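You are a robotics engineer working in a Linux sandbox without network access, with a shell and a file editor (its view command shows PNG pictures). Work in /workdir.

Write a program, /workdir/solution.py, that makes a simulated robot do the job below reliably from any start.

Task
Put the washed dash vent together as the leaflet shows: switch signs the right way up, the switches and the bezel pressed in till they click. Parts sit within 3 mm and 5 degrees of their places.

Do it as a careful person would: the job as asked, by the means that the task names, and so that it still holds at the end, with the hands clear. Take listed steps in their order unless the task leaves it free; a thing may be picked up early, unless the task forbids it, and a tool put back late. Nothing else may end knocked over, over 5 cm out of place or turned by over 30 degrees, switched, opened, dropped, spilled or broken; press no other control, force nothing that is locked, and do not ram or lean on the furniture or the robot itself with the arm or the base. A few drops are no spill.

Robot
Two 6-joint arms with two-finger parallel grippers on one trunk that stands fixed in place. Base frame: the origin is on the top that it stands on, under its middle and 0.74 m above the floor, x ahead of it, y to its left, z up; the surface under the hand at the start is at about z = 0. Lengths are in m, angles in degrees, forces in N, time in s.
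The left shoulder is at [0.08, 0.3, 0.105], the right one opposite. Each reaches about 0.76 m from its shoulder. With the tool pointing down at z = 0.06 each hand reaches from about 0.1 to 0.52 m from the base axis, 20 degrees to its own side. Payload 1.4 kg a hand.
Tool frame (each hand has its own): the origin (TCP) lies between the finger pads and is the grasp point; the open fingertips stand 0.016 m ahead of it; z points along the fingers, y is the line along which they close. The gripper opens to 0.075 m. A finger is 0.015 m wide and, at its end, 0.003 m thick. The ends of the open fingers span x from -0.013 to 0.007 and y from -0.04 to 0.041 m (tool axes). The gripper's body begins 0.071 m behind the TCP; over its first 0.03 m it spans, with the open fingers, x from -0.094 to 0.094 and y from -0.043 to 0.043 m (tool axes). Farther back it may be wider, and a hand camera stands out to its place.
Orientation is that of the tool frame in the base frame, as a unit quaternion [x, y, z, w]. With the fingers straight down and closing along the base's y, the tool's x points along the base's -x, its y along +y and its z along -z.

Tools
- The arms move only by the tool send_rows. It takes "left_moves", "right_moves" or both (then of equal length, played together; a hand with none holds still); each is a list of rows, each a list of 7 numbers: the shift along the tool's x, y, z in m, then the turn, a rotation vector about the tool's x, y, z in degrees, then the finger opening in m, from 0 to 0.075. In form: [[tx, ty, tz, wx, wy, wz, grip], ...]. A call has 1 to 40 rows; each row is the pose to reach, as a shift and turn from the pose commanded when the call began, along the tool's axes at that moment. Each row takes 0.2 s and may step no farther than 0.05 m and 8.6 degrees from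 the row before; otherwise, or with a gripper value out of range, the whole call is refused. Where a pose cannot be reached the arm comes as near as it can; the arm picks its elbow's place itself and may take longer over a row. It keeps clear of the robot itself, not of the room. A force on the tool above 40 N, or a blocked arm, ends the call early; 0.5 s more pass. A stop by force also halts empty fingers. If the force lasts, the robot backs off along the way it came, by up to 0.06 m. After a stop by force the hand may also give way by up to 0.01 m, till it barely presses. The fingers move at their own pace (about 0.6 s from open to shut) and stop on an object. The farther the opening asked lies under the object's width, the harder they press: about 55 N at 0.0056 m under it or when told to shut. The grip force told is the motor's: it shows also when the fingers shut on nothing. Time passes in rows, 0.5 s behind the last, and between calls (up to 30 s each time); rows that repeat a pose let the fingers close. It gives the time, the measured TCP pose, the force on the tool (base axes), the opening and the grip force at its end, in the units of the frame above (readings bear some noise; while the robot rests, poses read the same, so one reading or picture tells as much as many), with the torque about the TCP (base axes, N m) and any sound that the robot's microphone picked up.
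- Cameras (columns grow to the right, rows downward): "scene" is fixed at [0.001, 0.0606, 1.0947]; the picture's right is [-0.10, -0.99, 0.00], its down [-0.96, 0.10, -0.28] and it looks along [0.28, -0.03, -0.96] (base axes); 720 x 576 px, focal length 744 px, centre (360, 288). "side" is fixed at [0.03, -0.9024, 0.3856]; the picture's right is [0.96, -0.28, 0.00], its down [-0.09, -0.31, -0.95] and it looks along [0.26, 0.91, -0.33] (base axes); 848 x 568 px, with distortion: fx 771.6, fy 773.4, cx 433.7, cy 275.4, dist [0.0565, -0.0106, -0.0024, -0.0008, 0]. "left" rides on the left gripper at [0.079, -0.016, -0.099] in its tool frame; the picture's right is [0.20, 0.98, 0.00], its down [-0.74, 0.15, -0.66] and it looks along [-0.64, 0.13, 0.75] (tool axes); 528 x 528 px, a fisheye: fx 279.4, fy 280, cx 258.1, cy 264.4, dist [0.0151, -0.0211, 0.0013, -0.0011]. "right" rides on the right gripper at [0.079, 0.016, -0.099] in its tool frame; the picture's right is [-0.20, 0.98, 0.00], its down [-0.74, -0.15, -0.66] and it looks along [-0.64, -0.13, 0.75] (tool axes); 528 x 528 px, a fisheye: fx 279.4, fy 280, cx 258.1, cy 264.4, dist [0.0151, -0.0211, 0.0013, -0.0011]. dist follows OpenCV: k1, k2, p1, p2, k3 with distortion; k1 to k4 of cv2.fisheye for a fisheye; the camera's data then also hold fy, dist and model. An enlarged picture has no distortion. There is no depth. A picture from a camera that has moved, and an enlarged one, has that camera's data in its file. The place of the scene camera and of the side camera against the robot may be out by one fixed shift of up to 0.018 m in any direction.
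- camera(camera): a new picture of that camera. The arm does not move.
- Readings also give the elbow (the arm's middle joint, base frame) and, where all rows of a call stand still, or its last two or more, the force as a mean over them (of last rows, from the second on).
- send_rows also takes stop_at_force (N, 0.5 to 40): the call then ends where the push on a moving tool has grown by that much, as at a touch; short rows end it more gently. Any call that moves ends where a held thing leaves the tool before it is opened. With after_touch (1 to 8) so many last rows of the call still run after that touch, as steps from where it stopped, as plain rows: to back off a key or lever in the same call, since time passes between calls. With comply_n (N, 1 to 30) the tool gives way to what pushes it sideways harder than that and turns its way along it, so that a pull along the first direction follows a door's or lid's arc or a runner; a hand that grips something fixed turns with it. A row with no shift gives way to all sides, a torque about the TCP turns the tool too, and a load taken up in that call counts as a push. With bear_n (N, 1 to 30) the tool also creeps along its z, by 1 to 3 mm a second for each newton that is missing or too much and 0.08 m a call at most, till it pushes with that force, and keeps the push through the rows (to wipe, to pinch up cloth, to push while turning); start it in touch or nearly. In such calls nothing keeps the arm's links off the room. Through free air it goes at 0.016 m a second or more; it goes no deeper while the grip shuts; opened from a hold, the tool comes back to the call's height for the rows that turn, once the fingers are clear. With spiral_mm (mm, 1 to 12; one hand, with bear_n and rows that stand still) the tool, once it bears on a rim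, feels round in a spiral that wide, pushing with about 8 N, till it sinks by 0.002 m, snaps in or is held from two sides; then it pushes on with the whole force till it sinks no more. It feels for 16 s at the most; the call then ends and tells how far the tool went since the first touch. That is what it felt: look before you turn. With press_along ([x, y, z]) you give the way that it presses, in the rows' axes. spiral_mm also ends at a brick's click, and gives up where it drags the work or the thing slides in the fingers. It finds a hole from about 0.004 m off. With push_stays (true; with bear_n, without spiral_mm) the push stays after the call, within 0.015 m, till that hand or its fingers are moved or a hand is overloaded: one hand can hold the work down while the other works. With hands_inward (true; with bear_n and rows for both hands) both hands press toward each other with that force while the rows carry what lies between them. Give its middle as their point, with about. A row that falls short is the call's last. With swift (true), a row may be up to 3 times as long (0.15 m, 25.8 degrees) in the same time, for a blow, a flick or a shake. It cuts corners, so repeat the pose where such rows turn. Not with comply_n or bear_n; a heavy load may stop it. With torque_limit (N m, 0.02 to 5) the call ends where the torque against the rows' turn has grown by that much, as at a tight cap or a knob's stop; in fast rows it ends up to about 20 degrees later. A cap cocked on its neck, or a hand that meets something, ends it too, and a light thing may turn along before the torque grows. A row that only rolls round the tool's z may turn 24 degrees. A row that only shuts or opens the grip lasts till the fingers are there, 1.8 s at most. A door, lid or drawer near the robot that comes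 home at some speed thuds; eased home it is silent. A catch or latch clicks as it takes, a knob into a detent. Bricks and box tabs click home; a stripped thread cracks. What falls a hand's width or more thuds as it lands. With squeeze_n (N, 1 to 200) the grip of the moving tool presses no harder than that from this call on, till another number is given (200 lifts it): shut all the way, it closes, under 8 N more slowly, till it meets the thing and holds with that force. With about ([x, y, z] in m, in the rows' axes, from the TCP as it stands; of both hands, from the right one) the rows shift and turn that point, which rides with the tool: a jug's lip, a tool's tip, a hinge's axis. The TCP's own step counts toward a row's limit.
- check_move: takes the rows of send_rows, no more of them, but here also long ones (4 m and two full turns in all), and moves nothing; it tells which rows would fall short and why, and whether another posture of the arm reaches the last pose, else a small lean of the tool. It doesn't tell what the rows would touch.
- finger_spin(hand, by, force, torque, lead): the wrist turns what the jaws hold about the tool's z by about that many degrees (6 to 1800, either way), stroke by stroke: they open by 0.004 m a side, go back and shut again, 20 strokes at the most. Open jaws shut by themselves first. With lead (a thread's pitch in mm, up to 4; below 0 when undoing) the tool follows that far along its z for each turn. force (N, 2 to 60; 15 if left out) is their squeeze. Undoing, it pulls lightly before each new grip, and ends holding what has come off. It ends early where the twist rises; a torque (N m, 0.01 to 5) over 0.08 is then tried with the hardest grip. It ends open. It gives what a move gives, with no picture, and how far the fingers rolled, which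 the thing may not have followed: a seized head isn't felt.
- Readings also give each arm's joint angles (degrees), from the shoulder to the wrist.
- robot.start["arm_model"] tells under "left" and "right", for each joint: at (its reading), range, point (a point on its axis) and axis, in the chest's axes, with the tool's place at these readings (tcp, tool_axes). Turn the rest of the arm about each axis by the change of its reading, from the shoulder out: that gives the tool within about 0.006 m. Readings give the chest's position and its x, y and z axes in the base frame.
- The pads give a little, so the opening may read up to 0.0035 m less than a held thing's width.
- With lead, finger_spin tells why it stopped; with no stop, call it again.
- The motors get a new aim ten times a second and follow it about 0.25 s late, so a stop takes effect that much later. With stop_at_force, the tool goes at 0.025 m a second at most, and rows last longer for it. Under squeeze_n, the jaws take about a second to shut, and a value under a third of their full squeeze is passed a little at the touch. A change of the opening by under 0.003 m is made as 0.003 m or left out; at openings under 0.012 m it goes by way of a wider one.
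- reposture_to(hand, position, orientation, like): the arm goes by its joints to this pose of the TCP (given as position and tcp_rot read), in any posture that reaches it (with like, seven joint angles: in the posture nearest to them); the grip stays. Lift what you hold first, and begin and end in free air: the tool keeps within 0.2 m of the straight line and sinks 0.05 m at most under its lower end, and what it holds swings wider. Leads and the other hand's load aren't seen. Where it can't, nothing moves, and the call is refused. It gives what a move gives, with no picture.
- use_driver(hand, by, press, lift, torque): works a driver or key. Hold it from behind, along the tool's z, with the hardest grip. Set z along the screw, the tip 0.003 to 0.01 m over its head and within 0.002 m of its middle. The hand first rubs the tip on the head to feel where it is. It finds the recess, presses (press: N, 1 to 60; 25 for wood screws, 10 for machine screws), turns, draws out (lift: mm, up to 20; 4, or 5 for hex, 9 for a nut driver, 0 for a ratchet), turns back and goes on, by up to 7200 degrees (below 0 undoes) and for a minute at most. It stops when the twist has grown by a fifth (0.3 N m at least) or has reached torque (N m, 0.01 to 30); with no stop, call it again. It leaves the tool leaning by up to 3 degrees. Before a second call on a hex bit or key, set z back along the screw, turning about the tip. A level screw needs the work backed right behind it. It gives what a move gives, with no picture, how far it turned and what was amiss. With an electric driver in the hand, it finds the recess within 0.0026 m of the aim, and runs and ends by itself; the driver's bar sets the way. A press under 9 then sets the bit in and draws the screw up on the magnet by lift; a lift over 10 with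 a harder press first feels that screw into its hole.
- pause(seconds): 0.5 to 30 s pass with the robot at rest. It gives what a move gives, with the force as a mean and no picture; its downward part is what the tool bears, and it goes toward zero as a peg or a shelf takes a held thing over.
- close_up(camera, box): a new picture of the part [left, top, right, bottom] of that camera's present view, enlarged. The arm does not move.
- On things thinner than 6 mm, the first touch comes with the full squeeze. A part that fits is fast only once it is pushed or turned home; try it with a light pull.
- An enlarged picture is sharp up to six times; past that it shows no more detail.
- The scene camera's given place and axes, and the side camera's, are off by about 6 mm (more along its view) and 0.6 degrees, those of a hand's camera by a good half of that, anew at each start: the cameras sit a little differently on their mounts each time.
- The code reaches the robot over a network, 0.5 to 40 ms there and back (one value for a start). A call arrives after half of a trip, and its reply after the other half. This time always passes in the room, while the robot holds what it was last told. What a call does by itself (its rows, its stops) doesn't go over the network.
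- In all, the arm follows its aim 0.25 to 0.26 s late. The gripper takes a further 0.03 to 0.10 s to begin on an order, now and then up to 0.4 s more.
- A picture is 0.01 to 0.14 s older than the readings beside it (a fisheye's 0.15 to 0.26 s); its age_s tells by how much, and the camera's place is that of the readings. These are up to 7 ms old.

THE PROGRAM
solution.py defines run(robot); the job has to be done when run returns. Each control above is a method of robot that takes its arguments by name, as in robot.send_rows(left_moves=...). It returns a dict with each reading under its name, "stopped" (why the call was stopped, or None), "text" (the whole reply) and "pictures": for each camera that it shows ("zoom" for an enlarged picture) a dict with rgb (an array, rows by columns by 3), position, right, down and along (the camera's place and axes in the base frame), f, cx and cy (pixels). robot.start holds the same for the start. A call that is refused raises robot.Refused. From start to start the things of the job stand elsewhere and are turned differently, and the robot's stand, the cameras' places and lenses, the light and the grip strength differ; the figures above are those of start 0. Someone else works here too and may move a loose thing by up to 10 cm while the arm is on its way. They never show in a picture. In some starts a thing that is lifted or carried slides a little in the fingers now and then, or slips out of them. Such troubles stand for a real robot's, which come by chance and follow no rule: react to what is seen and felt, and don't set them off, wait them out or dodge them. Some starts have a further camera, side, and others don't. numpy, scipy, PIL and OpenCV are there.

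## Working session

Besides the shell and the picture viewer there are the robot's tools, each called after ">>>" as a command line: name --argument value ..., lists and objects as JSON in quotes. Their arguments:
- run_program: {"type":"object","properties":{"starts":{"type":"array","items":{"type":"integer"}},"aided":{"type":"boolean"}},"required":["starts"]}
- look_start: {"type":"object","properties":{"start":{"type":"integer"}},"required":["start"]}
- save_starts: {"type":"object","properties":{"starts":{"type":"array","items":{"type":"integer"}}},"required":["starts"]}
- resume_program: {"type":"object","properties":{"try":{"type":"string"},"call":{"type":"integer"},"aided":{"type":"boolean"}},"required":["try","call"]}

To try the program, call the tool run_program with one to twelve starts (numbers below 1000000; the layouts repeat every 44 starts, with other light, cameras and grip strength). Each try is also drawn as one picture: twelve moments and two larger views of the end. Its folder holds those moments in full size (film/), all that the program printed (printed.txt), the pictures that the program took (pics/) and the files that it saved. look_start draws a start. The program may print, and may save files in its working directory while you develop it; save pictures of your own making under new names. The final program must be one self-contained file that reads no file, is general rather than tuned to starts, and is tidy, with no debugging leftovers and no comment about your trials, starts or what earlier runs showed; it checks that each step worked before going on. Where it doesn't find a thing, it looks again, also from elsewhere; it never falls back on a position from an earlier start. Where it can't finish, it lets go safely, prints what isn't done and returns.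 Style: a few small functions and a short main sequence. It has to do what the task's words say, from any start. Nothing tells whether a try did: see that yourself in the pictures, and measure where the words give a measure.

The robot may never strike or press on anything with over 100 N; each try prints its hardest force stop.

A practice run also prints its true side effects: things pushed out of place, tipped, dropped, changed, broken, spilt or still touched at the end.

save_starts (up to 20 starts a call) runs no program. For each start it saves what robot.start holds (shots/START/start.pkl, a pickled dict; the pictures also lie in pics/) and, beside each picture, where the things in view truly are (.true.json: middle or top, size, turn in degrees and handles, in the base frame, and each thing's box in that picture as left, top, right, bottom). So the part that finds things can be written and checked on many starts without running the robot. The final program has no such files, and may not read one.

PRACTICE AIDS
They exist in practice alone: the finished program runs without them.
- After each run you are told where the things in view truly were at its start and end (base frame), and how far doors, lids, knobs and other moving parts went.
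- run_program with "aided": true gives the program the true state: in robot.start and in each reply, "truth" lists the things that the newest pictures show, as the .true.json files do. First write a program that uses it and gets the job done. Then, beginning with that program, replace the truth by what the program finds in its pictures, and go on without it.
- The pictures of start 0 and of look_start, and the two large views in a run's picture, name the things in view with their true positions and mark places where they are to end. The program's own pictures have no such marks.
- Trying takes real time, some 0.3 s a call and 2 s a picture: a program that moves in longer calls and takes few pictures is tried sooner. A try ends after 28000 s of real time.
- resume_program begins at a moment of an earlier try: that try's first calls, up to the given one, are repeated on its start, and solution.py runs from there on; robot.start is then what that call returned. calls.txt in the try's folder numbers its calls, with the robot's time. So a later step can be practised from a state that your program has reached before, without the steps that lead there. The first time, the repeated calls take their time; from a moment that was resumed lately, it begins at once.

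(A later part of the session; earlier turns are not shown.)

```bash
cd /workdir && cat src/c_parts.py src/d_vision.py
```

```text
# ---------------------------------------------------------------- the vent
# The work frame lies on the table under the housing's middle, with y along the housing.

TOP, RACK_TOP = 68.0, 12.0


def unseen(corners):
    block = Block(corners)
    block.edges = []
    return block


def housing_top():
    holes = [oblong(x, 0, 18, 22) for x in (-27, 0, 27)]
    for side in (1, -1):
        holes += [notched(0, side * 67, 76, 86, (-19, 19), 8, (-23, 0, 23), 7, 4.6),
                  notched(0, side * 131, 34, 11, (), 0, (0,), 5, 5.6),
                  circle(36, side * 131, 3.35), circle(-36, side * 131, 3.35)]
    return Plate(oblong(0, 0, 100, 294, 6), holes, TOP, 0)


def racks():
    pockets = [oblong(165, y, 19, 23) for y in (-327, -275, -223)] + [oblong(115, y, 26, 10.4) for y in (-300, -250)]
    return [Plate(oblong(60, 275, 210, 116, 3), [oblong(x, 275, 5.4, 85.2) for x in (44, 108)], RACK_TOP, 0),
            Plate(oblong(69.8, -275, 244.4, 160, 3), pockets, RACK_TOP, 0)]


HOUSING = Shape(housing_top(), spacing=1.5)
RACKS = Shape(*racks(), spacing=2)
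FIXTURES = Shape(*HOUSING.solids, *RACKS.solids, Plate(oblong(0, 0, 116, 339.6, 2), [], 7, 0),
                 unseen(box(99, 293, (0, TOP - 0.3))), unseen(box(50, 335, (0, 27))), spacing=2)

SURROUNDS = Shape(*HOUSING.solids, *RACKS.solids, unseen(box(116, 340, (0, 7))), unseen(box((500, 540), 1800, (0, 1000))),
                  *(unseen(box(50, (side * 147, side * 168), (0, 27))) for side in (1, -1)))
TRUNK = Shape(unseen(box((-300, 12), 44, (0, 1000))),
              *(unseen([(x, y, z) for x, y in circle(*ring) for z in (0, top)])
                for *ring, top in ((0, 0, 52, 50), (0, 0, 40, 110), (60, 300, 40, 150), (60, -300, 40, 150))),
              *(unseen(box((24, 96), (y - 100, y + 100), (0, 2))) for y in (300, -300)))
LEAFLET = Shape(Plate(oblong(150, 0, 300, 423), [], 0, -3), spacing=4)
LEANING = turn(y=-60)
LEAFLET_STAND = Shape(*(unseen(box((x - 3, 200), 425, (0, 12 + min(x + 10, 150) * 1.74))) for x in range(0, 150, 10)))


def bevelled(x, y, low, high, bevel):
    sizes = np.array([x, y, high - low]) - 2 * bevel * (1 - np.eye(3))
    return Block(np.vstack([box(*size) for size in sizes]) + (0, 0, (low + high) / 2))


def vane(length, height, span, *knob):
    """A vane along x, with its origin on the middle of its upper edge and a tab at each end."""
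    return Shape(bevelled(length, 4, -height, 0, 0.9), Block(box(span, 3.6, (-12, -4))), *knob)


def drum(radius, length, sides):
    return Block([(x, y, z) for y in (-length / 2, length / 2) for x, z in circle(0, 0, radius, sides)])


def bezel():
    holes = [oblong(0, 0, 79.6, 27.5)]
    for side in (1, -1):
        holes += [oblong(0, side * 67, 73.4, 87.9), oblong(0, side * 131, 30.2, 12.6)]
    return Shape(Plate(oblong(0, 0, 110, 302, 8), holes, 0, -17), spacing=2)


def switch(*sign):
    """A switch, with its origin on its cap and x up its sign. Each outline of the sign is given by its left half."""
    outlines = [half + [(x, -y) for x, y in half[::-1] if y] for half in sign]
    return Shape(Block(np.vstack([box(24, 26, (-12, -1.5)), box(22, 24, (-12, 0))])), Block(box(17.2, 21.2, (-28, -11))),
                 *(Plate(outline, [], 0.05, 0) for outline in outlines), spacing=0.8)


SHORT_VANE = vane(75, 23, 90)
LONG_VANE = vane(83.6, 25, 98)
SLIDER_VANE = Shape(bevelled(21.6, 8, -7.5, 6.5, 1.1), *LONG_VANE.solids)
WHEEL = Shape(drum(14.8, 9, 24), drum(2.4, 19, 12), spacing=0.8)
HAZARD = switch([(8.3, 0), (-7.35, 9.5)], [(2.95, 0), (-4.8, 5.1)])
DEMISTER = switch([(7.4, 5.85), (-2.45, 9.4), (-2.45, 4.45), (2.9, 4.45), (2.9, 2.45), (-2.45, 2.45), (-2.45, 1), (2.9, 1)],
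                  [(-3.1, 1), (-8.1, 1)])
LOCK = switch([(8, 0), (7.3, 2), (5.3, 3.5), (2.6, 4.05), (1.7, 4.05), (1.7, 6.2), (-7.75, 6.2)],
              [(6.5, 0), (5.9, 1.3), (4.3, 2.25), (1.7, 2.5)])
BEZEL = bezel()


# ---------------------------------------------------------------- the hand, in its tool frame

PINCH = 11.0    # parts are gripped this far ahead of the TCP, 5 mm short of the fingertips


def fingers(opening):
    """Both fingers, as blocks between sections (z, x from, x to, inner face, outer face)."""
    sections = (16, -4.8, 6.1, 0, 2.9), (-11.4, -25.5, 6.3, 0, 7.5), (-50, -61.7, 8, 3.2, 22.1)
    return [np.vstack([box((x0, x1), side * (opening / 2 + np.array([inner, outer])), (z, z))
                       for z, x0, x1, inner, outer in pair]) for side in (1, -1) for pair in zip(sections, sections[1:])]


def palm(opening):
    return box((-94, 14), 2 * max(45, opening / 2 + 28), (-95, -50))


def hand_body(opening):
    """The gripper's slide, its motor, the camera and the camera's stalk."""
    return [palm(opening), box((-76, -12), 62, (-175, -95)), box((74, 106), 66, (-126, -95)), box((-12, 80), 40, (-135, -108))]


@functools.cache
def hand_shape(opening):
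    return Shape(*map(unseen, fingers(opening) + [palm(opening)]))


@functools.cache
def hand_points(opening):
    """Points along the edges of the fingers, and of the rest of the hand."""
    return [np.vstack([np.vstack([corners, Shape(Block(corners), spacing=spacing).points]) for corners in blocks])
            for blocks, spacing in ((fingers(opening), 6), (hand_body(opening), 25))]


# ---------------------------------------------------------------- the kinds of parts

GRIP = np.dtype([("pose", float, (4, 4)), ("width", float), ("price", float), ("seats", bool)])
FROM_ABOVE, ALL_ROUND = range(-50, 51, 10), range(0, 360, 10)
FROM_BOTH_FACES = [*range(-40, 41, 10), *range(140, 221, 10)]


def grips(at, across, width, pitches, short=0.0, price=0.0, seats=False):
    """Poses of the tool that close along a part's axis, on a point or that far short of it. Some can seat the part."""
    axis = {"x": turn(z=90), "y": np.eye(4), "z": turn(x=90)}[across]
    return np.array([(shift(*at) @ axis @ turn(y=180 + pitch) @ turn(z=flip) @ shift(z=-PINCH - short), width, price, seats)
                     for pitch in pitches for flip in (0, 180)], GRIP)


def resting(shape, tilt):
    """The pose of a shape that lies on the table, so tilted, with its middle over the origin."""
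    corners = place(tilt, shape.corners)
    return shift(*-(corners.max(axis=0) + corners.min(axis=0))[:2] / 2, -corners[:, 2].min()) @ tilt


class Kind:
    """What is known of a kind of part.

    tint bounds its first solid's colour against the table's: brightness, red over green, green over blue.
    tilts are the ways it can lie, homes its places in the racks, and twins the turns that leave it as it is.
    """

    def __init__(self, name, shape, tint, tilts, homes, twins, *grip_sets):
        self.name, self.shape, self.tint, self.homes = name, shape, np.array(tint), homes
        self.rests, self.twins = np.array([resting(shape, tilt) for tilt in tilts]), np.array(twins)
        self.grips = np.concatenate(grip_sets)

    def matches(self, tints):
        return ((tints > self.tint[0]) & (tints < self.tint[1])).all(axis=-1)


def vane_kind(name, shape, tint, lying, homes, height, *grip_sets):
    edge_grips = [grips((x, 0, -height / 2), "z", height, FROM_BOTH_FACES, 3, 0.5) for x in (-28, 28)]
    end_grips = [grips((x, 0, -5.5), "y", 4, FROM_ABOVE, price=1.5) for x in (-28, 28)]
    return Kind(name, shape, tint, [turn(x=lying), turn()], homes, EITHER_WAY, *grip_sets, *edge_grips, *end_grips)


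def switch_kind(name, shape, tint, pocket):
    tilts = [turn(), turn(x=76), turn(x=-76), turn(y=76), turn(y=-76), turn(x=180)]
    return Kind(name, shape, tint, tilts, [shift(165, pocket, 30)], [turn()],
                grips((0, 0, -4.5), "y", 26, FROM_ABOVE, seats=True), grips((0, 0, -5.5), "y", 26, range(60, 301, 10)),
                grips((0, 0, -5.5), "x", 24, ALL_ROUND), grips((0, 0, -22), "x", 17.2, range(130, 231, 10), price=0.5))


EITHER_WAY, EVERY_WAY = (np.array([turn(z=yaw) for yaw in yaws]) for yaws in ((0, 180), ALL_ROUND))
DARK, PALE = ((-1.9, -0.12, -0.14), (-0.6, 0.12, 0.1)), ((-0.5, -0.07, -0.1), (0.6, 0.07, 0.07))
BLADE_GRIPS = grips((0, 0, -5.5), "y", 4, FROM_ABOVE, seats=True)
SHORT = vane_kind("short vane", SHORT_VANE, DARK, 90, [shift(x, -275, 27) @ turn(z=90) for x in (-30, 2, 34, 66)], 23, BLADE_GRIPS)
LONG = vane_kind("long vane", LONG_VANE, PALE, 90, [shift(x, 275, 29) @ turn(z=90) for x in (-20, 12, 76, 140)], 25, BLADE_GRIPS)
SLIDER = vane_kind("slider vane", SLIDER_VANE, ((-1.1, -0.7, -0.9), (0.1, -0.12, -0.25)), 83,
                   [shift(x, 275, 29) @ turn(z=90) for x in (44, 108)], 25,
                   grips((0, 0, 0), "y", 8, FROM_ABOVE, seats=True), grips((0, 0, -9.25), "z", 31.5, FROM_BOTH_FACES, 2, 1))
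THUMBWHEEL = Kind("thumbwheel", WHEEL, PALE, [turn(), turn(x=62)], [shift(115, y, 19) for y in (-300, -250)],
                  [turn(y=roll) @ way for roll in ALL_ROUND for way in EITHER_WAY],
                  grips((0, 0, 0), "y", 9, ALL_ROUND, 9.5, seats=True), grips((0, 0, 0), "x", 29.6, ALL_ROUND, price=1))
HAZARD_SWITCH = switch_kind("hazard switch", HAZARD, ((-1.5, 0.75, -0.4), (-0.1, 1.9, 0.08)), -275)
DEMISTER_SWITCH = switch_kind("demister switch", DEMISTER, ((-1.1, 0.1, 0.66), (0, 0.42, 2.4)), -327)
LOCK_SWITCH = switch_kind("lock switch", LOCK, DARK, -223)
FRONT = Kind("bezel", BEZEL, ((-1.3, 0.3, 0), (-0.1, 0.8, 0.45)), [turn()], [], EITHER_WAY,
             grips((0, 0, 0), "y", 46, range(-40, 41, 10), seats=True))
SHORT.travel, LONG.travel, SLIDER.travel, THUMBWHEEL.travel, FRONT.travel = 38, 17, 17, 6, 4
HAZARD_SWITCH.travel = DEMISTER_SWITCH.travel = LOCK_SWITCH.travel = 6
KINDS = [FRONT, SLIDER, HAZARD_SWITCH, DEMISTER_SWITCH, SHORT, LOCK_SWITCH, LONG, THUMBWHEEL]


class Part:
    """A part, and where it was last seen."""

    def __init__(self, kind, frame):
        self.kind, self.shape, self.frame, self.seated, self.score = kind, kind.shape, frame, False, 0.0

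# ---------------------------------------------------------------- pictures and edge fitting

class Picture:
    """A picture with its lens. pose is the camera's, as the robot tells it."""

    def __init__(self, data):
        self.rgb = np.ascontiguousarray(data["rgb"][:, :, :3])
        self.pose = pose(np.array(data["position"]) * 1000, Rotation.from_matrix(
            np.array([data["right"], data["down"], data["along"]]).T).as_matrix())
        self.focal = np.array([data["f"], data.get("fy", data["f"])])
        self.centre = np.array([data["cx"], data["cy"]]) - 0.5
        self.size = np.array(self.rgb.shape[1::-1])
        self.fisheye = list(data["dist"]) if data.get("model") == "fisheye" else None
        self.tones = cv2.GaussianBlur(self.rgb.astype(np.float32) + 25, (0, 0), 0.7)
        self.blocked = np.zeros(self.rgb.shape[:2], np.uint8)

    def project(self, points):
        """Pixels of points that are given in the camera's frame."""
        across, depth = points[..., :2], points[..., 2:]
        if self.fisheye is None:
            return self.centre + self.focal * across / np.maximum(depth, 1.0)
        radius = norm(across, axis=-1, keepdims=True) + 1e-9
        angle = np.arctan2(radius, depth)
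        bent = angle * (1 + sum(k * angle ** (2 * i + 2) for i, k in enumerate(self.fisheye)))
        return self.centre + self.focal * across * bent / radius

    def inside(self, pixels, margin=3):
        within = ((pixels > margin) & (pixels < self.size - 1 - margin)).all(axis=-1)
        if self.fisheye is not None:
            within &= norm(pixels - self.centre, axis=-1) < self.focal[0] * 1.05
        column, row = np.moveaxis(np.clip(pixels, 0, self.size - 1).astype(int), -1, 0)
        return within & (self.blocked[row, column] == 0)

    def block(self, corners, margin):
        """Marks the pixels that a convex body hides; its corners are in the camera's frame, the margin in mm."""
        parts = np.linspace(0, 1, 6)[:, None, None, None]
        points = (corners[:, None] * parts + corners[None] * (1 - parts)).reshape(-1, 3)
        outline = cv2.convexHull(np.clip(self.project(points), -5000, 5000).round().astype(np.int32))
        cv2.fillConvexPoly(self.blocked, outline, 1)
        cv2.polylines(self.blocked, [outline], True, 1, int(2 * margin * self.focal[0] / norm(corners.mean(axis=0))) + 3)

    def sample(self, pixels, image=None):
        pixels = pixels.astype(np.float32)
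        return cv2.remap(self.tones if image is None else image, pixels[..., 0], pixels[..., 1],
                         cv2.INTER_LINEAR, borderMode=cv2.BORDER_REPLICATE)

    def edges_of(self, shape, frame, others=(), most=500):
        """Those edge points of a shape that show, with their pixels and the normals there.

        frame is the shape's pose in the camera's frame; others are (shape, frame) that may hide it.
        """
        seen = shape.showing(inv(frame)[:3, 3])
        points = place(frame, shape.points[seen])
        pixels = self.project(points)
        along = self.project(points + shape.along[seen] @ frame[:3, :3].T * 0.1) - pixels
        keep = self.inside(pixels) & (points[:, 2] > 10) & (norm(along, axis=1) > 0.02 * self.focal[0] / norm(points, axis=1))
        for other, other_frame in others:
            back = inv(other_frame)
            keep[keep] = ~other.hides(place(back, points[keep]), back[:3, 3])
        keep = np.flatnonzero(keep)
        keep = keep[np.linspace(0, len(keep) - 1, min(most, len(keep))).astype(int)]
        return seen[keep], pixels[keep], unit(along[keep])[:, ::-1] * (1, -1)

    def crossings(self, pixels, normals, reach):
        """Offsets and strengths (0 to 1) of the picture's edges along each normal."""
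        steps = np.arange(-reach - 2, reach + 3)
        line = pixels[:, None] + steps[None, :, None] * normals[:, None]
        beside = (normals[:, ::-1] * (1, -1))[:, None] * 1.2
        tones = self.sample(line) + self.sample(line + beside) + self.sample(line - beside)
        slope = norm(tones[:, 2:] - tones[:, :-2], axis=2) / 2
        before, here, after = slope[:, :-2], slope[:, 1:-1], slope[:, 2:]
        peak = (here > before) & (here >= after)
        offsets = steps[2:-2] + 0.5 * (before - after) / np.where(peak, before - 2 * here + after, -1)
        contrast = here / norm(tones[:, 2:-2], axis=2)
        return offsets, np.where(peak, contrast ** 2 / (contrast ** 2 + 0.015 ** 2), 0)


def enlarged(robot, camera, wide, points):
    """A new picture of that part of a camera's view which holds these points of its frame."""
    pixels = np.clip(wide.project(points), 0, wide.size)
    share = np.clip(((pixels.max(axis=0) - pixels.min(axis=0)) / wide.size).max(), 1 / 6, 0.62 if wide.fisheye else 1)
    size = share * wide.size
    corner = np.clip((pixels.max(axis=0) + pixels.min(axis=0) - size) / 2, 0, wide.size - size)
    return Picture(robot.close_up(camera=camera, box=[int(v) for v in (*corner, *(corner + size))])["pictures"]["zoom"])


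class Fit:
    """A shape's pose in the camera's frame and how sure it is.

    support is the share of its edges that were found; least is that share in the worst direction.
    """

    def __init__(self, frame, support=0.0, least=0.0, count=0, knowledge=np.zeros((6, 6))):
        self.frame, self.support, self.least, self.count, self.knowledge = frame, support, least, count, knowledge


def fit_edges(picture, shape, guess, doubt, others=(), reaches=(8, 4, 2), start=None):
    """Moves a shape from its guessed pose until its edges lie on those of the picture.

    doubt is the covariance of the guess, as shifts and turns in the shape's axes.
    """
    prior, frame = inv(doubt), guess if start is None else start
    for reach in reaches:
        seen, pixels, normals = picture.edges_of(shape, frame, others)
        if len(seen) < 12:
            return Fit(frame)
        offsets, strengths = picture.crossings(pixels, normals, reach + 1)
        nudged = picture.project(place(frame @ twist(0.01 * np.eye(6)), shape.points[seen]))
        moved = ((nudged - pixels) * normals).sum(axis=2).T / 0.01
        off, step = gap(guess, frame), np.zeros(6)
        for width in np.geomspace(reach * 0.6, max(reach * 0.2, 0.6), 6):
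            errors = offsets - (moved @ step)[:, None]
            votes = strengths * np.exp(-0.5 * (errors / width) ** 2)
            best = np.arange(len(votes)), votes.argmax(axis=1)
            weights = votes[best] / (width ** 2 * max(1.0, len(seen) / 25))
            knowledge = moved.T @ (moved * weights[:, None])
            step += np.linalg.solve(knowledge + prior, moved.T @ (weights * errors[best]) - prior @ (off + step))
        frame = frame @ twist(step)
    found = (strengths * np.exp(-0.5 * errors ** 2)).max(axis=1)
    shares = np.linalg.eigvals(np.linalg.solve(normals.T @ normals + np.eye(2), normals.T @ (normals * found[:, None])))
    return Fit(frame, found.mean(), shares.real.min(), len(seen), knowledge)


def edge_maps(picture, scale):
    """For eight directions, how strong an edge of the shrunk picture is at or beside each pixel."""
    if scale not in picture.__dict__.setdefault("maps", {}):
        small = cv2.resize(np.log(picture.tones), None, fx=1 / scale, fy=1 / scale, interpolation=cv2.INTER_AREA)
        across, down = (cv2.Sobel(small, cv2.CV_32F, *order) / 8 for order in ((1, 0), (0, 1)))
        whole = (across ** 2 + down ** 2).mean(axis=2) + 1e-9
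        maps = []
        for angle in np.arange(8) * np.pi / 8:
            part = ((across * np.cos(angle) + down * np.sin(angle)) ** 2).mean(axis=2)
            strength = (part / whole) ** 3 * part / (part + 0.02 ** 2)
            maps.append(cv2.GaussianBlur(strength, (0, 0), 0.8) - 0.5 * cv2.GaussianBlur(strength, (0, 0), 4))
        picture.maps[scale] = np.array(maps, np.float32)
    return picture.maps[scale]


def slide_over(picture, shape, guess, reach, others, scale):
    """Slides a shape's edges over the picture by up to reach pixels; gives the best (score, pose) pairs."""
    seen, pixels, normals = picture.edges_of(shape, guess, others, most=160)
    if len(seen) < 12:
        return []
    span = int(np.ceil(reach / scale))
    maps = np.pad(edge_maps(picture, scale), ((0, 0), (span + 1, span + 1), (span + 1, span + 1)))
    directions = np.round(np.arctan2(normals[:, 1], normals[:, 0]) / np.pi * 8).astype(int) % 8
    scores = sum(maps[direction, row + 1:row + 2 * span + 2, column + 1:column + 2 * span + 2] for direction, (column, row)
                 in zip(directions, np.round((pixels + 0.5) / scale - 0.5).astype(int))) / len(seen)
    rows, columns = np.nonzero(scores == cv2.dilate(scores, np.ones((5, 5))))
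    middle, found = place(guess, shape.points[seen].mean(axis=0)), []
    slope = np.array([picture.project(middle + step) - picture.project(middle) for step in np.eye(3)[:2]]).T
    for best in np.argsort(-scores[rows, columns])[:3]:
        moved = np.linalg.solve(slope, (np.array([columns[best], rows[best]]) - span) * scale)
        found.append((scores[rows[best], columns[best]], shift(*moved) @ guess))
    return found


def search_edges(picture, shape, guesses, reach, doubt, others=(), scale=3, tries=4):
    """The best fit of a shape near any of the guessed poses, which may be off by reach pixels."""
    found = [(score, frame, guess) for guess in guesses
             for score, frame in slide_over(picture, shape, guess, reach, others, scale)]
    found.sort(key=lambda item: -item[0])
    fits = [fit_edges(picture, shape, guess, doubt, others, (3 * scale, 2 * scale, 3, 2), frame)
            for _, frame, guess in found[:tries]]
    return max(fits, key=lambda fit: fit.support, default=Fit(guesses[0]))
```

```bash
cd /workdir && cat src/e_kin.py src/f_arm.py src/g_ground.py
```

```text
# ---------------------------------------------------------------- kinematics

class Chain:
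    """An arm: a swing about the upright, three joints that bend it in a plane, and a wrist of two.

    Its methods take one posture or many. Points and axes are kept as they lie with all joints at zero.
    """

    def __init__(self, model, chest):
        self.used = [i for i, (low, high) in enumerate(model["range"]) if high > low]
        at, self.limits, points, axes = (np.array(model[key], float)[self.used] for key in ("at", "range", "point", "axis"))
        self.points, self.axes = place(chest, points * 1000), unit(axes @ chest[:3, :3].T)
        links = self.links(-at)
        self.tool = links[5] @ chest @ pose(np.array(model["tcp"]) * 1000, rotation(
            Rotation.from_matrix(np.array(model["tool_axes"]).T).as_rotvec(degrees=True)))
        self.points, self.axes = self.hinges(links)
        self.points[4], self.axes = self.points[5], self.axes.round()
        self.points[:, 1] = self.points[0, 1]

    def links(self, joints):
        """How each link has moved from where it is with all joints at zero."""
        turned = rotation(joints[..., None] * self.axes)
        links = pose(self.points - (turned @ self.points[..., None])[..., 0], turned)
        for i in range(1, 6):
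            links[..., i, :, :] = links[..., i - 1, :, :] @ links[..., i, :, :]
        return links

    def hinges(self, links):
        """A point on each joint's axis, and that axis."""
        points, axes = ((links[..., :3, :3] @ vectors[..., None])[..., 0] for vectors in (self.points, self.axes))
        return points + links[..., :3, 3], axes

    def forward(self, joints):
        return self.links(joints)[..., 5, :, :] @ self.tool

    def solve(self, goals):
        """The joint angles for poses of the tool; where one is too far, the elbow is beyond its end."""
        last = goals @ inv(self.tool)
        wrist = last[..., :3, :3] @ self.points[5] + last[..., :3, 3] - self.points[0]
        swing = np.degrees(np.arctan2(wrist[..., 1], wrist[..., 0]))
        rest, side = rotation(swing[..., None] * (0, 0, -1)) @ last[..., :3, :3], self.axes[4, 0]
        pitch = np.arctan2(side * rest[..., 0, 1], side * rest[..., 2, 1])
        shoulder, upper, fore, hand = np.diff(self.points[:5] @ (1j, 0, 1))
        reach = wrist[..., 2] + 1j * norm(wrist[..., :2], axis=-1) - shoulder - hand * np.exp(1j * pitch)
        cosine = (abs(reach) ** 2 - abs(upper) ** 2 - abs(fore) ** 2) / (2 * abs(upper * fore))
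        elbow = np.where(cosine < 0.99, np.arccos(np.clip(cosine, -1, 1)) - np.angle(fore / upper), -1)
        lean = np.angle(reach / (upper + fore * np.exp(1j * elbow)))
        joints = np.degrees([np.radians(swing) * self.axes[0, 2], lean, elbow, pitch - lean - elbow,
                             np.arccos(np.clip(rest[..., 1, 1], -1, 1)),
                             np.arctan2(side * rest[..., 1, 0], -side * rest[..., 1, 2])])
        return (np.moveaxis(joints, 0, -1) + 180) % 360 - 180

    def room(self, joints):
        """How far the joints are from their ends."""
        return np.minimum(joints - self.limits[:, 0], self.limits[:, 1] - joints).min(axis=-1)

    def loads(self, joints):
        """The torque of the arm's own weight on each joint, in N m."""
        links = self.links(joints)
        points, axes = self.hinges(links)
        hand = (links[..., 5, :, :] @ self.tool @ (0, 0, -110, 1))[..., :3]
        centres = np.stack([points[..., 1:3, :].mean(axis=-2), points[..., 2:4, :].mean(axis=-2), points[..., 4, :], hand], axis=-2)
        levers = np.cross(centres[..., None, :, :] - points[..., None, :], axes[..., None, :])[..., 2]
        return (levers * (np.array([1, 2, 3, 5]) >= np.arange(6)[:, None])) @ (1.5, 1.0, 0.5, 0.9) * 0.00981

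# ---------------------------------------------------------------- an arm

BAND = np.array([0.33, 0.65, 0.68, 0.45, 0.33, 0.42])       # how far friction lets each joint rest from its aim
SHAKE = np.array([0.6, 1.0, -1.1, 0.8, 0.5, 0.8])           # a swing that frees each joint
PLAY = np.array([0.35, 0.1, 0.1, 0.1, 0.2, 0.2])            # the share of that lag that the link adds to its motor's
LOCAL = np.array([0.15, 0.12, 0.15, 0.2, 0.2, 0.25])        # joint errors that hold only near one posture
FIRST_DOUBT = spread(15, 15, 4, 0.6, 0.6, 1, 2, 2, 2, 0.4, 0.4, 0.4, 1, 1, 1, 2, 2, 2.5, 0.01, 0.1, 0.15, 0.3, 0.3, 0.01, *LOCAL)
BALLS = np.array([55, 45, 45, 60, 40, 40, 45, 40, 45, 45, 75, 35, 25, 35])


class Setback(Exception):
    """A step did not come out as it should."""


class Arm:
    """One arm. It learns how its true poses in the work frame differ from its readings.

    errors holds the base's and the tool's offsets, the joints' offsets, their give under weight, and local errors.
    """

    def __init__(self, robot, side):
        start = robot.start
        self.robot, self.side, self.sign = robot, side, 1 if side == "left" else -1
        self.load, self.hold, self.mounted = None, None, False
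        self.chain = Chain(start["arm_model"][side],
                           pose(np.array(start["chest position"]) * 1000, np.array(start["chest axes"]).T))
        self.read(start)
        self.aim, self.grip, self.base = self.joints.copy(), 75.0, np.eye(4)
        self.wide = Picture(start["pictures"][side])
        self.mount = inv(self.chain.forward(self.joints)) @ self.wide.pose
        self.mount[:3, 3] = 79, np.copysign(16.3, self.mount[1, 3]), -99.8
        self.errors = np.r_[np.zeros(18), 0, 0.05, 0.1, 0.8, 0.6, 0, np.zeros(6)]
        self.doubt = FIRST_DOUBT.copy()

    def read(self, reply):
        joints = np.array(reply[self.side + "_joint angles"])[self.chain.used]
        told = pose(np.array(reply[self.side + "_position"]) * 1000,
                    Rotation.from_quat(reply[self.side + "_tcp_rot"]).as_matrix())
        tool = self.chain.forward(joints)
        slopes = gap(tool, self.chain.forward(joints + 0.01 * np.eye(6))) / 0.01
        self.joints = joints + np.linalg.solve(slopes @ slopes.T + 1.5 * np.eye(6), slopes @ gap(tool, told))
        self.opening, self.reply = reply[self.side + "_opening"] * 1000, reply
        self.force = np.array(reply.get(self.side + "_mean force", reply[self.side + "_ft_force"]))

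    def bend(self, joints, errors):
        return errors[..., 12:18] + errors[..., 18:24] * self.chain.loads(joints) + errors[..., 24:]

    def tool_at(self, joints, errors=None):
        errors = self.errors if errors is None else errors
        chain = self.chain.forward(joints + self.bend(joints, errors))
        return twist(errors[..., :6]) @ self.base @ chain @ twist(errors[..., 6:12])

    def tool(self, errors=None):
        return self.tool_at(self.joints - PLAY * np.clip(self.aim - self.joints, -2 * BAND, 2 * BAND), errors)

    def eye(self):
        return self.tool() @ self.mount

    def solve(self, goals):
        """The joint readings at which the tool truly has these poses."""
        joints = self.chain.solve(inv(self.stand()) @ goals @ inv(twist(self.errors[6:12])))
        return joints - self.bend(joints - self.bend(joints, self.errors), self.errors)

    def stand(self):
        """The base's pose in the work frame."""
        return twist(self.errors[:6]) @ self.base

    def balls(self, joints):
        """Centres of balls that cover the arm and its hand, of the sizes in BALLS."""
        shoulder, elbow, bend, wrist = np.moveaxis(self.chain.hinges(self.chain.links(joints))[0][..., 1:5, :], -2, 0)
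        motor = (self.chain.links(joints)[..., 3, :, :] @ np.r_[self.chain.points[4] - (45, 0, 0), 1])[..., :3]
        bones = np.stack([*np.linspace(shoulder, elbow, 4), *np.linspace(elbow, bend, 4)[1:], wrist, motor], axis=-2)
        hand = place(self.tool_at(joints), [(-45, 0, -125), (-40, 0, -65), (-10, 0, -10), (40, 0, -120), (90, 0, -110)])
        return np.concatenate([place(self.stand(), bones), hand], axis=-2)

    def eye_slopes(self):
        """How the work frame, as the camera sees it, moves with each of the errors."""
        nudged = self.tool(self.errors + 0.01 * np.eye(len(self.errors))) @ self.mount
        return gap(inv(self.eye()), inv(nudged)).T / 0.01

    def doubt_at(self, frame):
        """The covariance of where the camera should see a pose of the work frame."""
        slopes = carry(frame) @ self.eye_slopes()
        return slopes @ self.doubt @ slopes.T

    def learn(self, fit):
        """Takes in a fit of the fixtures."""
        slopes = self.eye_slopes()
        self.doubt = inv(inv(self.doubt) + slopes.T @ fit.knowledge @ slopes)
        self.errors = self.errors + self.doubt @ slopes.T @ fit.knowledge @ gap(inv(self.eye()), fit.frame)

    def look(self, points=None, masked=True):
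        """A picture of the hand's camera: the whole view, or enlarged round these points of the work frame."""
        if points is None:
            picture = Picture(self.robot.camera(camera=self.side)["pictures"][self.side])
        else:
            picture = enlarged(self.robot, self.side, self.wide, place(inv(self.eye()), points))
        for corners in fingers(self.opening) + [palm(self.opening)] if masked else ():
            picture.block(place(inv(self.mount), corners), 0.8)
        return picture

    def find_mount(self):
        """Finds where the camera sits on the hand, from where it sees the fingers."""
        outline = Shape(*map(Block, fingers(self.opening)))
        outline.sharp[:] = False
        outline.one[outline.points[:, 2] < -49] = outline.two[outline.points[:, 2] < -49] = 0
        picture = self.look(place(self.tool(), box(10, self.opening + 30, (-40, 25))), masked=False)
        doubt = told_in(inv(self.mount), spread(3, 3, 3, 0.25, 0.25, 0.25))
        fit = search_edges(picture, outline, [inv(self.mount)], 45, doubt, scale=2, tries=3)
        if fit.support > 0.6:
            self.mount, self.mounted = inv(fit.frame), True

    def rows(self, path):
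        steps = gap(self.chain.forward(self.aim), self.chain.forward(np.array(path))) / (1000, 1000, 1000, 1, 1, 1)
        return [[*step, self.grip / 1000] for step in steps.tolist()]

    def send(self, path, **options):
        """Runs the aim through these joint angles and tells why it stopped, if it did."""
        before = self.joints
        for first in range(0, len(path), 40):
            piece = path[first:first + 40]
            self.read(self.robot.send_rows(**{self.side + "_moves": self.rows(piece)}, **options))
            self.aim = self.joints.copy() if self.reply["stopped"] else np.array(piece[-1])
            if self.reply["stopped"]:
                break
        kept = np.exp(-0.01 - norm(self.joints - before) / 60)
        scale = np.r_[np.ones(24), np.full(6, kept)]
        self.errors, self.doubt = self.errors * scale, self.doubt * np.outer(scale, scale)
        self.doubt[24:, 24:] += np.diag(LOCAL ** 2 * (1 - kept ** 2))
        return self.reply["stopped"]

    def spaced(self, stops, longest=42.0):
        """Joint angles that lead through the stops, in steps of the tool of up to that many mm."""
        path = []
        for start, stop in zip(stops, stops[1:]):
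            tools = self.chain.forward(np.linspace(start, stop, 7))
            steps = 6 * gap(tools[:-1], tools[1:])
            count = int(np.maximum(norm(steps[:, :3], axis=1), 5.6 * norm(steps[:, 3:], axis=1)).max() / longest) + 1
            path += list(np.linspace(start, stop, count + 1)[1:])

    def travel(self, stops, longest=42.0):
        path = self.spaced([self.aim, *stops, stops[-1], stops[-1]], longest)
        for piece in np.array_split(path, len(path) // 41 + 1):
            stopped = self.send(piece)
            self.aim = np.clip(self.aim, self.joints - 1.5 * BAND, self.joints + 1.5 * BAND)
            if stopped or np.abs(piece[-1] - self.joints).max() > 5:
                raise Setback(f"the {self.side} arm fell short ({stopped})")

    def set_grip(self, opening, **options):
        self.grip = float(np.clip(opening, 0, 75))
        self.send([self.aim], **options)

    def glide(self, goal, step=6.0):
        """Goes straight to a pose, with each joint's aim ahead by what its friction takes."""
        way = gap(self.tool(), goal)
        count = int(max(norm(way[:3]), 2 * norm(way[3:])) / step) + 1
        path = self.solve(self.tool() @ twist(np.outer(np.arange(1, count + 1) / count, way)))
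        if self.chain.room(path).min() < 0.3:
            raise Setback(f"the {self.side} arm is at the end of its reach")
        path += BAND * np.clip((path - self.joints) / 0.25, -1, 1)
        if stopped := self.send(self.spaced([self.aim, *path, path[-1]])):
            raise Setback(f"the {self.side} arm was stopped ({stopped})")

    def reach(self, goal, step=6.0):
        """Glides to a pose, and again where it has come to rest off it."""
        for _ in range(3):
            self.glide(goal, step)
            note("    reach", gap(goal, self.tool()))
            if norm(gap(goal, self.tool())[:3]) < 2:
                break

    def settle(self, goal):
        """Comes to rest at a near pose with a dying swing, which friction can't hold short of it."""
        swing = self.solve(goal) + np.outer(np.r_[np.linspace(1.3, 0.3, 12) * (-1) ** np.arange(12), 0], SHAKE)
        for _ in range(2):
            self.send(self.spaced([self.aim, *swing]))
            self.aim = self.joints.copy()
            if np.abs(gap(goal, self.tool())).max() < 1.5:
                break

# ---------------------------------------------------------------- keeping clear

MARGIN = 14     # a hand on its way stays this far from everything
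LOOSE = 32      # no loose part stands higher than this
PARKED = np.array([-140, 22, 60, 75, 90, 0.0])


class Ground:
    """The height of what stands on the table, in cells of 1 mm."""

    LOW, SIZE = np.array([-450, -900]), np.array([1000, 1800])

    def __init__(self, items):
        self.heights, self.widened = np.zeros(self.SIZE[::-1], np.int16), {}
        solids = [(solid, frame, place(frame, solid.corners)) for shape, frame in items for solid in shape.solids]
        for solid, frame, corners in sorted(solids, key=lambda item: item[2][:, 2].max()):
            rings = [self.cell(place(frame, ring)) for ring in solid.rings] or [cv2.convexHull(self.cell(corners))]
            cv2.fillPoly(self.heights, rings, int(round(corners[:, 2].max())))

    def cell(self, points):
        return np.clip(np.round(points[..., :2] - self.LOW), 0, self.SIZE - 1).astype(np.int32)

    def clearance(self, points, beside):
        """How far each set of points is above all that is within that many mm beside it."""
        if beside not in self.widened:
            disc = cv2.getStructuringElement(cv2.MORPH_ELLIPSE if beside < 15 else cv2.MORPH_RECT, (2 * beside + 1,) * 2)
            self.widened[beside] = cv2.dilate(self.heights, disc)
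        column, row = np.moveaxis(self.cell(points), -1, 0)
        return (points[..., 2] - self.widened[beside][row, column]).min(axis=-1)


def arm_clear(arm, ground, joints):
    """How far the forearm and the wrist keep off the ground."""
    return ground.clearance(arm.balls(joints)[..., 4:9, :], 50) - 50


def apart(balls, other_balls):
    """How far two arms are from each other."""
    return (norm(balls[..., :, None, :] - other_balls[..., None, :, :], axis=-1) - BALLS - BALLS[:, None]).min(axis=(-1, -2))


def bulk(arm):
    """Points of the hand and of what it holds, in the tool's frame."""
    carried = [place(inv(arm.hold["pose"]), arm.load.shape.points[::4])] if arm.load else []
    return np.vstack(hand_points(round(max(arm.opening, arm.grip))) + carried)


def route(arm, other, ground, goal):
    """The shortest free way to a posture, by way of raised postures at either end."""
    points, other_balls = bulk(arm), other.balls(other.joints)

    def margins(joints):
        hand = place(arm.tool_at(joints), points)
        return np.array([arm.chain.room(joints), ground.clearance(hand, MARGIN) - MARGIN, ground.clearance(hand, 2) - MARGIN,
                         hand[..., 2].min(axis=-1) - LOOSE - MARGIN, arm_clear(arm, ground, joints),
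                         apart(arm.balls(joints), other_balls)]).T

    def free(start, end):
        along = margins(np.linspace(start, end, int(np.abs(end - start).max() / 1.5) + 2))
        return (along > np.minimum(along[[0, -1]].min(axis=0), 0) - 1.5).all()

    def raised(joints):
        lifted = arm.solve(pose([(0, 0, z) for z in (25, 50, 90, 140)]) @ arm.tool_at(joints))
        leaned = joints + np.outer((6, 12, 20, 30), (0, -1, 0, 0, 0, 0))
        folded = np.array([(joints[0] - swing, -15, 85, pitch, 90, joints[5]) for swing in (0, 30) for pitch in (40, 70)])
        near, folded = (stops[margins(stops).min(axis=1) > 0] for stops in (np.vstack([lifted, leaned]), folded))
        stops = [[stop] for stop in (*near, *folded) if free(joints, stop)]
        return [[]] + stops + [way + [stop] for way in stops[:3] for stop in folded if free(way[0], stop)]

    if free(arm.joints, goal):
        return [goal]
    ways = [([arm.joints] + first, last[::-1] + [goal]) for first, last in itertools.product(raised(arm.joints), raised(goal))]
    for first, last in sorted(ways, key=lambda way: norm(np.diff(way[0] + way[1], axis=0), axis=1).sum()):
        if free(first[-1], last[0]):
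            return [stop for stop in first[1:] + last for _ in range(2)][:-1]
    raise Setback(f"the {arm.side} arm finds no free way")
```

```bash
cd /workdir && cat src/h_plan.py src/i_survey.py
```

```text
# ---------------------------------------------------------------- choosing grips

SLACK = 6       # how far each finger stands off a part before it closes
SET_DOWN, HAND_OVER = 4.0, 4.0      # what those detours cost


def strain(arm, joints):
    """What a posture costs: more near the joints' ends and with the arm stretched."""
    room = arm.chain.room(joints)
    return np.where(room > 3, np.maximum(1.5 - room / 12, 0) ** 2 + np.maximum(2 - joints[..., 2] / 25, 0) ** 2, np.inf)


def levelled(tools):
    """The tools, turned about their pinch so that the fingers are side by side; and by how much."""
    tilts = np.degrees(np.arcsin(tools[:, 2, 1]))
    pinches = tools[:, :3, 3] + PINCH * tools[:, :3, 2]
    axes = rotation(unit(np.cross((0, 0, 1), tools[:, :3, 1])) * tilts[:, None]) @ tools[:, :3, :3]
    return pose(pinches - PINCH * axes[:, :, 2], axes), tilts


def stances(arm, ground, shape, frames, grips):
    """For parts at these poses, each with its grip: the cost, the tool's pose, and how high above it the way is free."""
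    tools, tilts = levelled(frames @ grips["pose"])
    costs = strain(arm, arm.solve(tools)) + (tilts / 12) ** 2 + 2.5 * (1 + tools[:, 2, 2]) + grips["price"]
    lifts = np.zeros(len(tools))
    for width in np.unique(grips["width"]):
        rows = np.flatnonzero(np.isfinite(costs) & (grips["width"] == width))
        for some in np.array_split(rows, len(rows) // 500 + 1):
            tips, body = (place(tools[some], points) for points in hand_points(round(width + 2 * SLACK)))
            rise, part = np.maximum(-ground.clearance(tips, 2), 0), place(frames[some], shape.corners)
            tools[some, 2, 3] += rise
            costs[some] += np.where((rise < 4.5) & (ground.clearance(body, 7) + rise > 7), rise / 4, np.inf)
            costs[some] += 1.5 * (ground.clearance(tips, 5) + rise < -3) + (ground.clearance(body, MARGIN) < MARGIN)
            lowest = np.minimum(tips[..., 2].min(axis=1), part[..., 2].min(axis=1))
            lifts[some] = MARGIN + 4 - np.min([*(ground.clearance(points, MARGIN + 3) for points in (tips, body, part)),
                                               tips[..., 2].min(axis=1) - part[..., 2].max(axis=1), lowest - LOOSE], axis=0)
    rows = np.flatnonzero(np.isfinite(costs))
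    if len(rows):
        above = arm.solve(pose(np.outer(lifts[rows], (0, 0, 1))) @ tools[rows])
        costs[rows] += np.where(arm_clear(arm, ground, arm.solve(tools[rows])) > 0, strain(arm, above) + lifts[rows] / 60, np.inf)
    return costs, tools, lifts


def efforts(arms, ground, shape, frames, grips):
    """What it costs to take up or put down a part: by arm, pose of the part, and grip."""
    axes = frames[:, None, 2, :3, None] * grips["pose"][None, :, :3, :3]
    stations, ways = np.nonzero((axes[..., 2].sum(axis=-1) < -0.5) & (abs(axes[..., 1].sum(axis=-1)) < 0.45))
    costs = np.full((2, len(frames), len(grips)), np.inf)
    for number, arm in enumerate(arms if len(ways) else ()):
        costs[number, stations, ways] = stances(arm, ground, shape, frames[stations], grips[ways])[0]
    return costs


def free_spots(arms, ground, size):
    """A few places where the table is bare, within good reach of both arms or of one."""
    grid = np.array([(x, y, 0.0) for x in range(-200, 200, 15) for y in range(-540, 541, 15)])
    grid = grid[(ground.clearance(grid[:, None], size) >= 0) & (place(inv(arms[0].base), grid)[:, 0] > 90)]
    off = [abs(norm(grid - place(arm.stand(), arm.chain.points[0] * (1, 1, 0)), axis=1) - 300) for arm in arms]
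    spots = []
    for costs in (np.maximum(*off), np.maximum(*off), *(one + 0.1 * two for one, two in (off, off[::-1]))):
        spots += [spot for spot in grid[np.argsort(costs)] if all(norm(spot - other) > 70 for other in spots)][:1]
    return spots


def table_poses(arms, ground, kind):
    """Poses in which a part can be put down for a new grip."""
    size = int(norm(kind.shape.corners[:, :2], axis=1).max()) + 18
    rests = kind.rests if kind.name.endswith("switch") else kind.rests[:1]
    if kind.name.endswith("vane"):
        rests = rests @ kind.twins
    return np.array([shift(*spot) @ turn(z=yaw) @ rest for spot in free_spots(arms, ground, size)
                     for yaw in range(0, 360, 20) for rest in rests]).reshape(-1, 4, 4)


@functools.cache
def swept_hand(width):
    """The solids that a hand sweeps as it comes up to a part and closes on it."""
    wide = width + 2 * SLACK
    swept = [np.vstack(pair) for pair in zip(fingers(width), fingers(wide))] + hand_body(wide)
    return [Block(np.vstack([corners, corners - (0, 0, 60)])) for corners in swept]


def hands_fit(one, two):
    """Whether two hands can hold a part at once by these grips."""
    for first, second in ((one, two), (two, one)):
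        tips, body = (place(inv(first["pose"]) @ second["pose"], points) for points in hand_points(round(second["width"] + 2 * SLACK)))
        for number, block in enumerate(swept_hand(first["width"])):
            if block.depth(tips).max() > (-4 if number < 4 else -10) or block.depth(body).max() > -10:
                return False
    return True


def air_efforts(arms, ground, grips):
    """Poses of a part in the air between the arms, and what they cost by arm, pose and grip."""
    middle = place(arms[0].stand(), (290, 0, 190))
    frames = pose(middle, Rotation.random(400, random_state=1).as_matrix())
    costs = np.full((2, len(frames), len(grips)), np.inf)
    for number, arm in enumerate(arms):
        tools = frames[:, None] @ grips["pose"]
        rows = (tools[..., 1, 2] * arm.sign < -0.25) & (tools[..., 2, 2] < 0.2) & (tools[..., 0, 2] > -0.3)
        joints = arm.solve(tools[rows])
        clear = (arm_clear(arm, ground, joints) > 0) & (ground.clearance(place(tools[rows], np.vstack(hand_body(40))), 50) > 30)
        behind = strain(arm, arm.solve(tools[rows] @ shift(z=-90)))
        costs[number][rows] = np.where(clear, strain(arm, joints) + behind + np.maximum(tools[rows][:, 2, 2] + 0.5, 0), np.inf)
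    return frames, costs + grips["price"]


class Step:
    """Which arm is to hold a part by which grip, and what comes next: "seat", "table" or "hand" at a pose."""

    def __init__(self, arm, grip, action, frame, next_grip=None):
        self.arm, self.grip, self.action, self.frame, self.next_grip = arm, grip, action, frame, next_grip


def plan(arms, ground, part, grips, starts, goals):
    """The first step of the cheapest way to one of the goal poses; starts is the cost of each arm's first grip."""
    direct = efforts(arms, ground, part.shape, goals, grips) + np.where(grips["seats"], 0, np.inf)
    ahead = direct.min(axis=1)
    if (starts + ahead).min() < starts.min() + ahead.min() + SET_DOWN:
        side, way = np.unravel_index((starts + ahead).argmin(), starts.shape)
        return Step(arms[side], grips[way], "seat", goals[direct[side, :, way].argmin()])
    spots = table_poses(arms, ground, part.kind)
    table, (places, air) = efforts(arms, ground, part.shape, spots, grips), air_efforts(arms, ground, grips)
    meet = np.array([(air[0, :, way, None] + air[1]).min(axis=0) for way in range(len(grips))])
    meet[np.isfinite(meet) & ~fitting_pairs(part.kind, grips, np.isfinite(meet))] = np.inf
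    for _ in range(4):
        by_table = table + (table + ahead[:, None]).min(axis=(0, 2))[:, None] + SET_DOWN
        by_hand = np.array([meet + ahead[1], meet.T + ahead[0]]) + HAND_OVER
        options = np.array([direct.min(axis=1), by_table.min(axis=1, initial=np.inf), by_hand.min(axis=2)])
        ahead = options.min(axis=0)
    action, side, way = np.unravel_index((options + starts).argmin(), options.shape)
    note("plan", part.kind.name, "cost %.1f" % (options + starts).min(), "first %.1f" % starts[side, way])
    if np.isinf(options[action, side, way] + starts[side, way]):
        raise Setback(f"no grip gets the {part.kind.name} to its place")
    if action == 0:
        return Step(arms[side], grips[way], "seat", goals[direct[side, :, way].argmin()])
    if action == 1:
        return Step(arms[side], grips[way], "table", spots[by_table[side, :, way].argmin()])
    taken = by_hand[side, way].argmin()
    return Step(arms[side], grips[way], "hand", places[(air[side, :, way] + air[1 - side, :, taken]).argmin()], grips[taken])


def fitting_pairs(kind, grips, wanted):
    """For the wanted pairs of grips, whether two hands can use them at once."""
    fits = np.zeros(wanted.shape, bool)
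    known = kind.__dict__.setdefault("pairs", {})
    for one, two in zip(*np.nonzero(np.triu(wanted | wanted.T))):
        if (one, two) not in known or two >= len(kind.grips):
            known[one, two] = hands_fit(grips[one], grips[two])
        fits[one, two] = fits[two, one] = known[one, two]
    return fits

# ---------------------------------------------------------------- finding the parts

MAP = np.stack(np.meshgrid(np.arange(-340, 480, 2.0), np.arange(-630, 630, 2.0), 12, indexing="ij"), axis=-1)[:, :, 0]
TINTS = np.array([[1 / 3, 1, 0], [1 / 3, -1, 1], [1 / 3, 0, -1]], np.float32)
GREYS = np.array([(0, 0, 0), (-1, 0, 0)])
LIKELY, CERTAIN = 0.3, 0.65    # scores of a part's fit


def map_cell(points):
    return np.round((points - MAP[0, 0])[..., :2] / 2).astype(np.int32)


class SceneCamera:
    """The fixed camera. It finds its own pose in the work frame from the housing and the racks."""

    def __init__(self, robot):
        self.robot = robot
        self.take(Picture(robot.start["pictures"]["scene"]))

    def take(self, picture):
        guesses = [inv(picture.pose) @ shift(x, y) for x in (220, 300) for y in range(-200, 201, 80)]
        self.wide, self.fit = picture, search_edges(picture, FIXTURES, guesses, 0.065 * picture.focal[0],
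                                                    spread(100, 100, 15, 1, 1, 3), scale=2, tries=6)

    def eye(self):
        return inv(self.fit.frame)

    def look(self, points=None):
        if points is not None:
            return enlarged(self.robot, "scene", self.wide, place(self.fit.frame, points))
        self.take(Picture(self.robot.camera(camera="scene")["pictures"]["scene"]))
        return self.wide

    def base(self):
        """The pose of the robot's base in the work frame."""
        return upright(self.eye() @ inv(self.wide.pose))

    def leaflet(self):
        """The pose of the leaflet's stand in the work frame."""
        guesses = [self.fit.frame @ shift(260, y, 2) @ turn(z=yaw) @ LEANING for y in (-30, 90) for yaw in range(-16, 17, 4)]
        return upright(self.eye() @ search_edges(self.wide, LEAFLET, guesses, 60, spread(50, 80, 50, 10, 5, 10), scale=2, tries=6).frame)


class Overview:
    """A camera's whole view as a map of the table, in tints against the table's own."""

    def __init__(self, camera, hiding):
        picture = camera.look()
        self.camera, self.zooms, self.back = camera, [], inv(camera.eye())
        points = place(self.back, MAP)
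        tints = np.log(picture.sample(picture.project(points))) @ TINTS
        self.open = (picture.inside(picture.project(points)) & (points[..., 2] > 50)).astype(np.uint8)
        near = tints[(self.open > 0) & (norm(MAP[..., :2] / (1, 2), axis=-1) < 300)]
        self.hide(hiding)
        self.table = np.median(near[near[:, 0] >= np.median(near[:, 0])], axis=0)
        self.tints = tints - self.table
        levels = np.clip(self.tints * 50 + 150, 0, 255).astype(np.uint8)
        self.odd = np.minimum(norm(levels - cv2.medianBlur(levels, 13).astype(np.float32), axis=-1) / 8, 1) ** 2

    def hide(self, bodies):
        """Leaves out what these convex bodies hide."""
        eye = inv(self.back)[:3, 3]
        for corners in bodies:
            shadow = eye + (corners - eye) * (eye[2] - MAP[0, 0, 2]) / np.maximum(eye[2] - corners[:, 2:], 10)
            cv2.fillConvexPoly(self.open, cv2.convexHull(map_cell(shadow)[:, ::-1].copy()), 0)

    def spots(self, kind):
        """The places of a kind's tint, the likeliest first."""
        likely = kind.matches(self.tints) * self.open * (self.odd if kind.matches(GREYS).any() else 1)
        likely = cv2.GaussianBlur(likely.astype(np.float32), (0, 0), norm(np.ptp(kind.shape.solids[0].corners, axis=0)[:2]) / 7)
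        peaks = np.argwhere((likely == cv2.dilate(likely, np.ones((21, 21)))) & (likely > 0.02))
        return [MAP[tuple(peak)] * (1, 1, 0) for peak in sorted(peaks, key=lambda peak: -likely[tuple(peak)])]

    def zoom(self, points):
        """An enlarged picture that shows these points."""
        for picture in self.zooms:
            if picture.inside(picture.project(place(self.back, points))).all():
                return picture
        self.zooms.append(self.camera.look(points))
        return self.zooms[-1]

    def examine(self, kind, guesses, reach, others):
        """The part that fits best within reach mm of the guessed poses, and how well its edges and its tint agree."""
        points = place(np.array(guesses), kind.shape.corners).reshape(-1, 3)
        picture = self.zoom(box(*zip(points.min(axis=0) - (8, 8, 0), points.max(axis=0) + (8, 8, 0))))
        reach *= picture.focal[0] / norm(place(self.back, points.mean(axis=0)))
        fit = search_edges(picture, kind.shape, self.back @ guesses, reach, spread(*[4 + reach / 15] * 3, 8, 8, 8),
                           [(shape, self.back @ frame) for shape, frame in others], tries=6)
        corners = kind.shape.solids[0].corners
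        skin = picture.project(place(fit.frame, 0.75 * corners + 0.25 * corners.mean(axis=0)))
        tinted = kind.matches(np.log(picture.sample(skin[None])) @ TINTS - self.table).mean()
        part = Part(kind, inv(self.back) @ fit.frame)
        part.score = (fit.support + fit.least) / 2 * min(1, tinted / 0.5) * min(1, fit.count / len(kind.shape.points) / 0.15)
        note("   examine", kind.name, part.frame[:3, 3], "support %.2f %.2f tint %.2f count %.2f" % (fit.support, fit.least, tinted, fit.count / len(kind.shape.points)))
        return part

    def find(self, kind, count, known):
        """Up to that many more parts of a kind: in the racks, and then wherever its tint shows."""
        others, found = [(FIXTURES, np.eye(4))] + [(part.shape, part.frame) for part in known], []
        for home in kind.homes:
            if self.open[tuple(map_cell(home[:3, 3]))]:
                part = self.examine(kind, home @ EITHER_WAY, 3, others)
                part.frame = min(home @ EITHER_WAY, key=lambda frame: norm(gap(frame, part.frame)))
                part.score *= 1.5
                found = distinct(found + [part], known)
        for spot in self.spots(kind)[:count + 6]:
            if sum(part.score > CERTAIN for part in found) < count:
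                found = distinct(found + [self.examine(kind, lying_at(kind, spot), 40 if kind is FRONT else 16, others)], known)
        for part in found[:count]:
            self.hide([place(part.frame, solid.corners) for solid in part.shape.solids if kind is not FRONT])
        return found[:count]


def lying_at(kind, spot):
    """The poses in which a part may lie at a place."""
    height = RACK_TOP * any(rack.covers(spot[None]) for rack in RACKS.solids)
    return (shift(*spot[:2], height) @ EVERY_WAY[:, None] @ kind.rests).reshape(-1, 4, 4)


def distinct(found, known):
    """The likely parts, best first, without those that lie in a better or a known one."""
    kept = []
    for part in sorted(found, key=lambda part: -part.score):
        middle = place(part.frame, part.shape.corners.mean(axis=0, keepdims=True))
        inside = [solid.depth(place(inv(other.frame), middle))[0] > -5 for other in known + kept
                  if other.kind is not FRONT for solid in other.shape.solids]
        if part.score > LIKELY and not any(inside):
            kept.append(part)
    return kept
```

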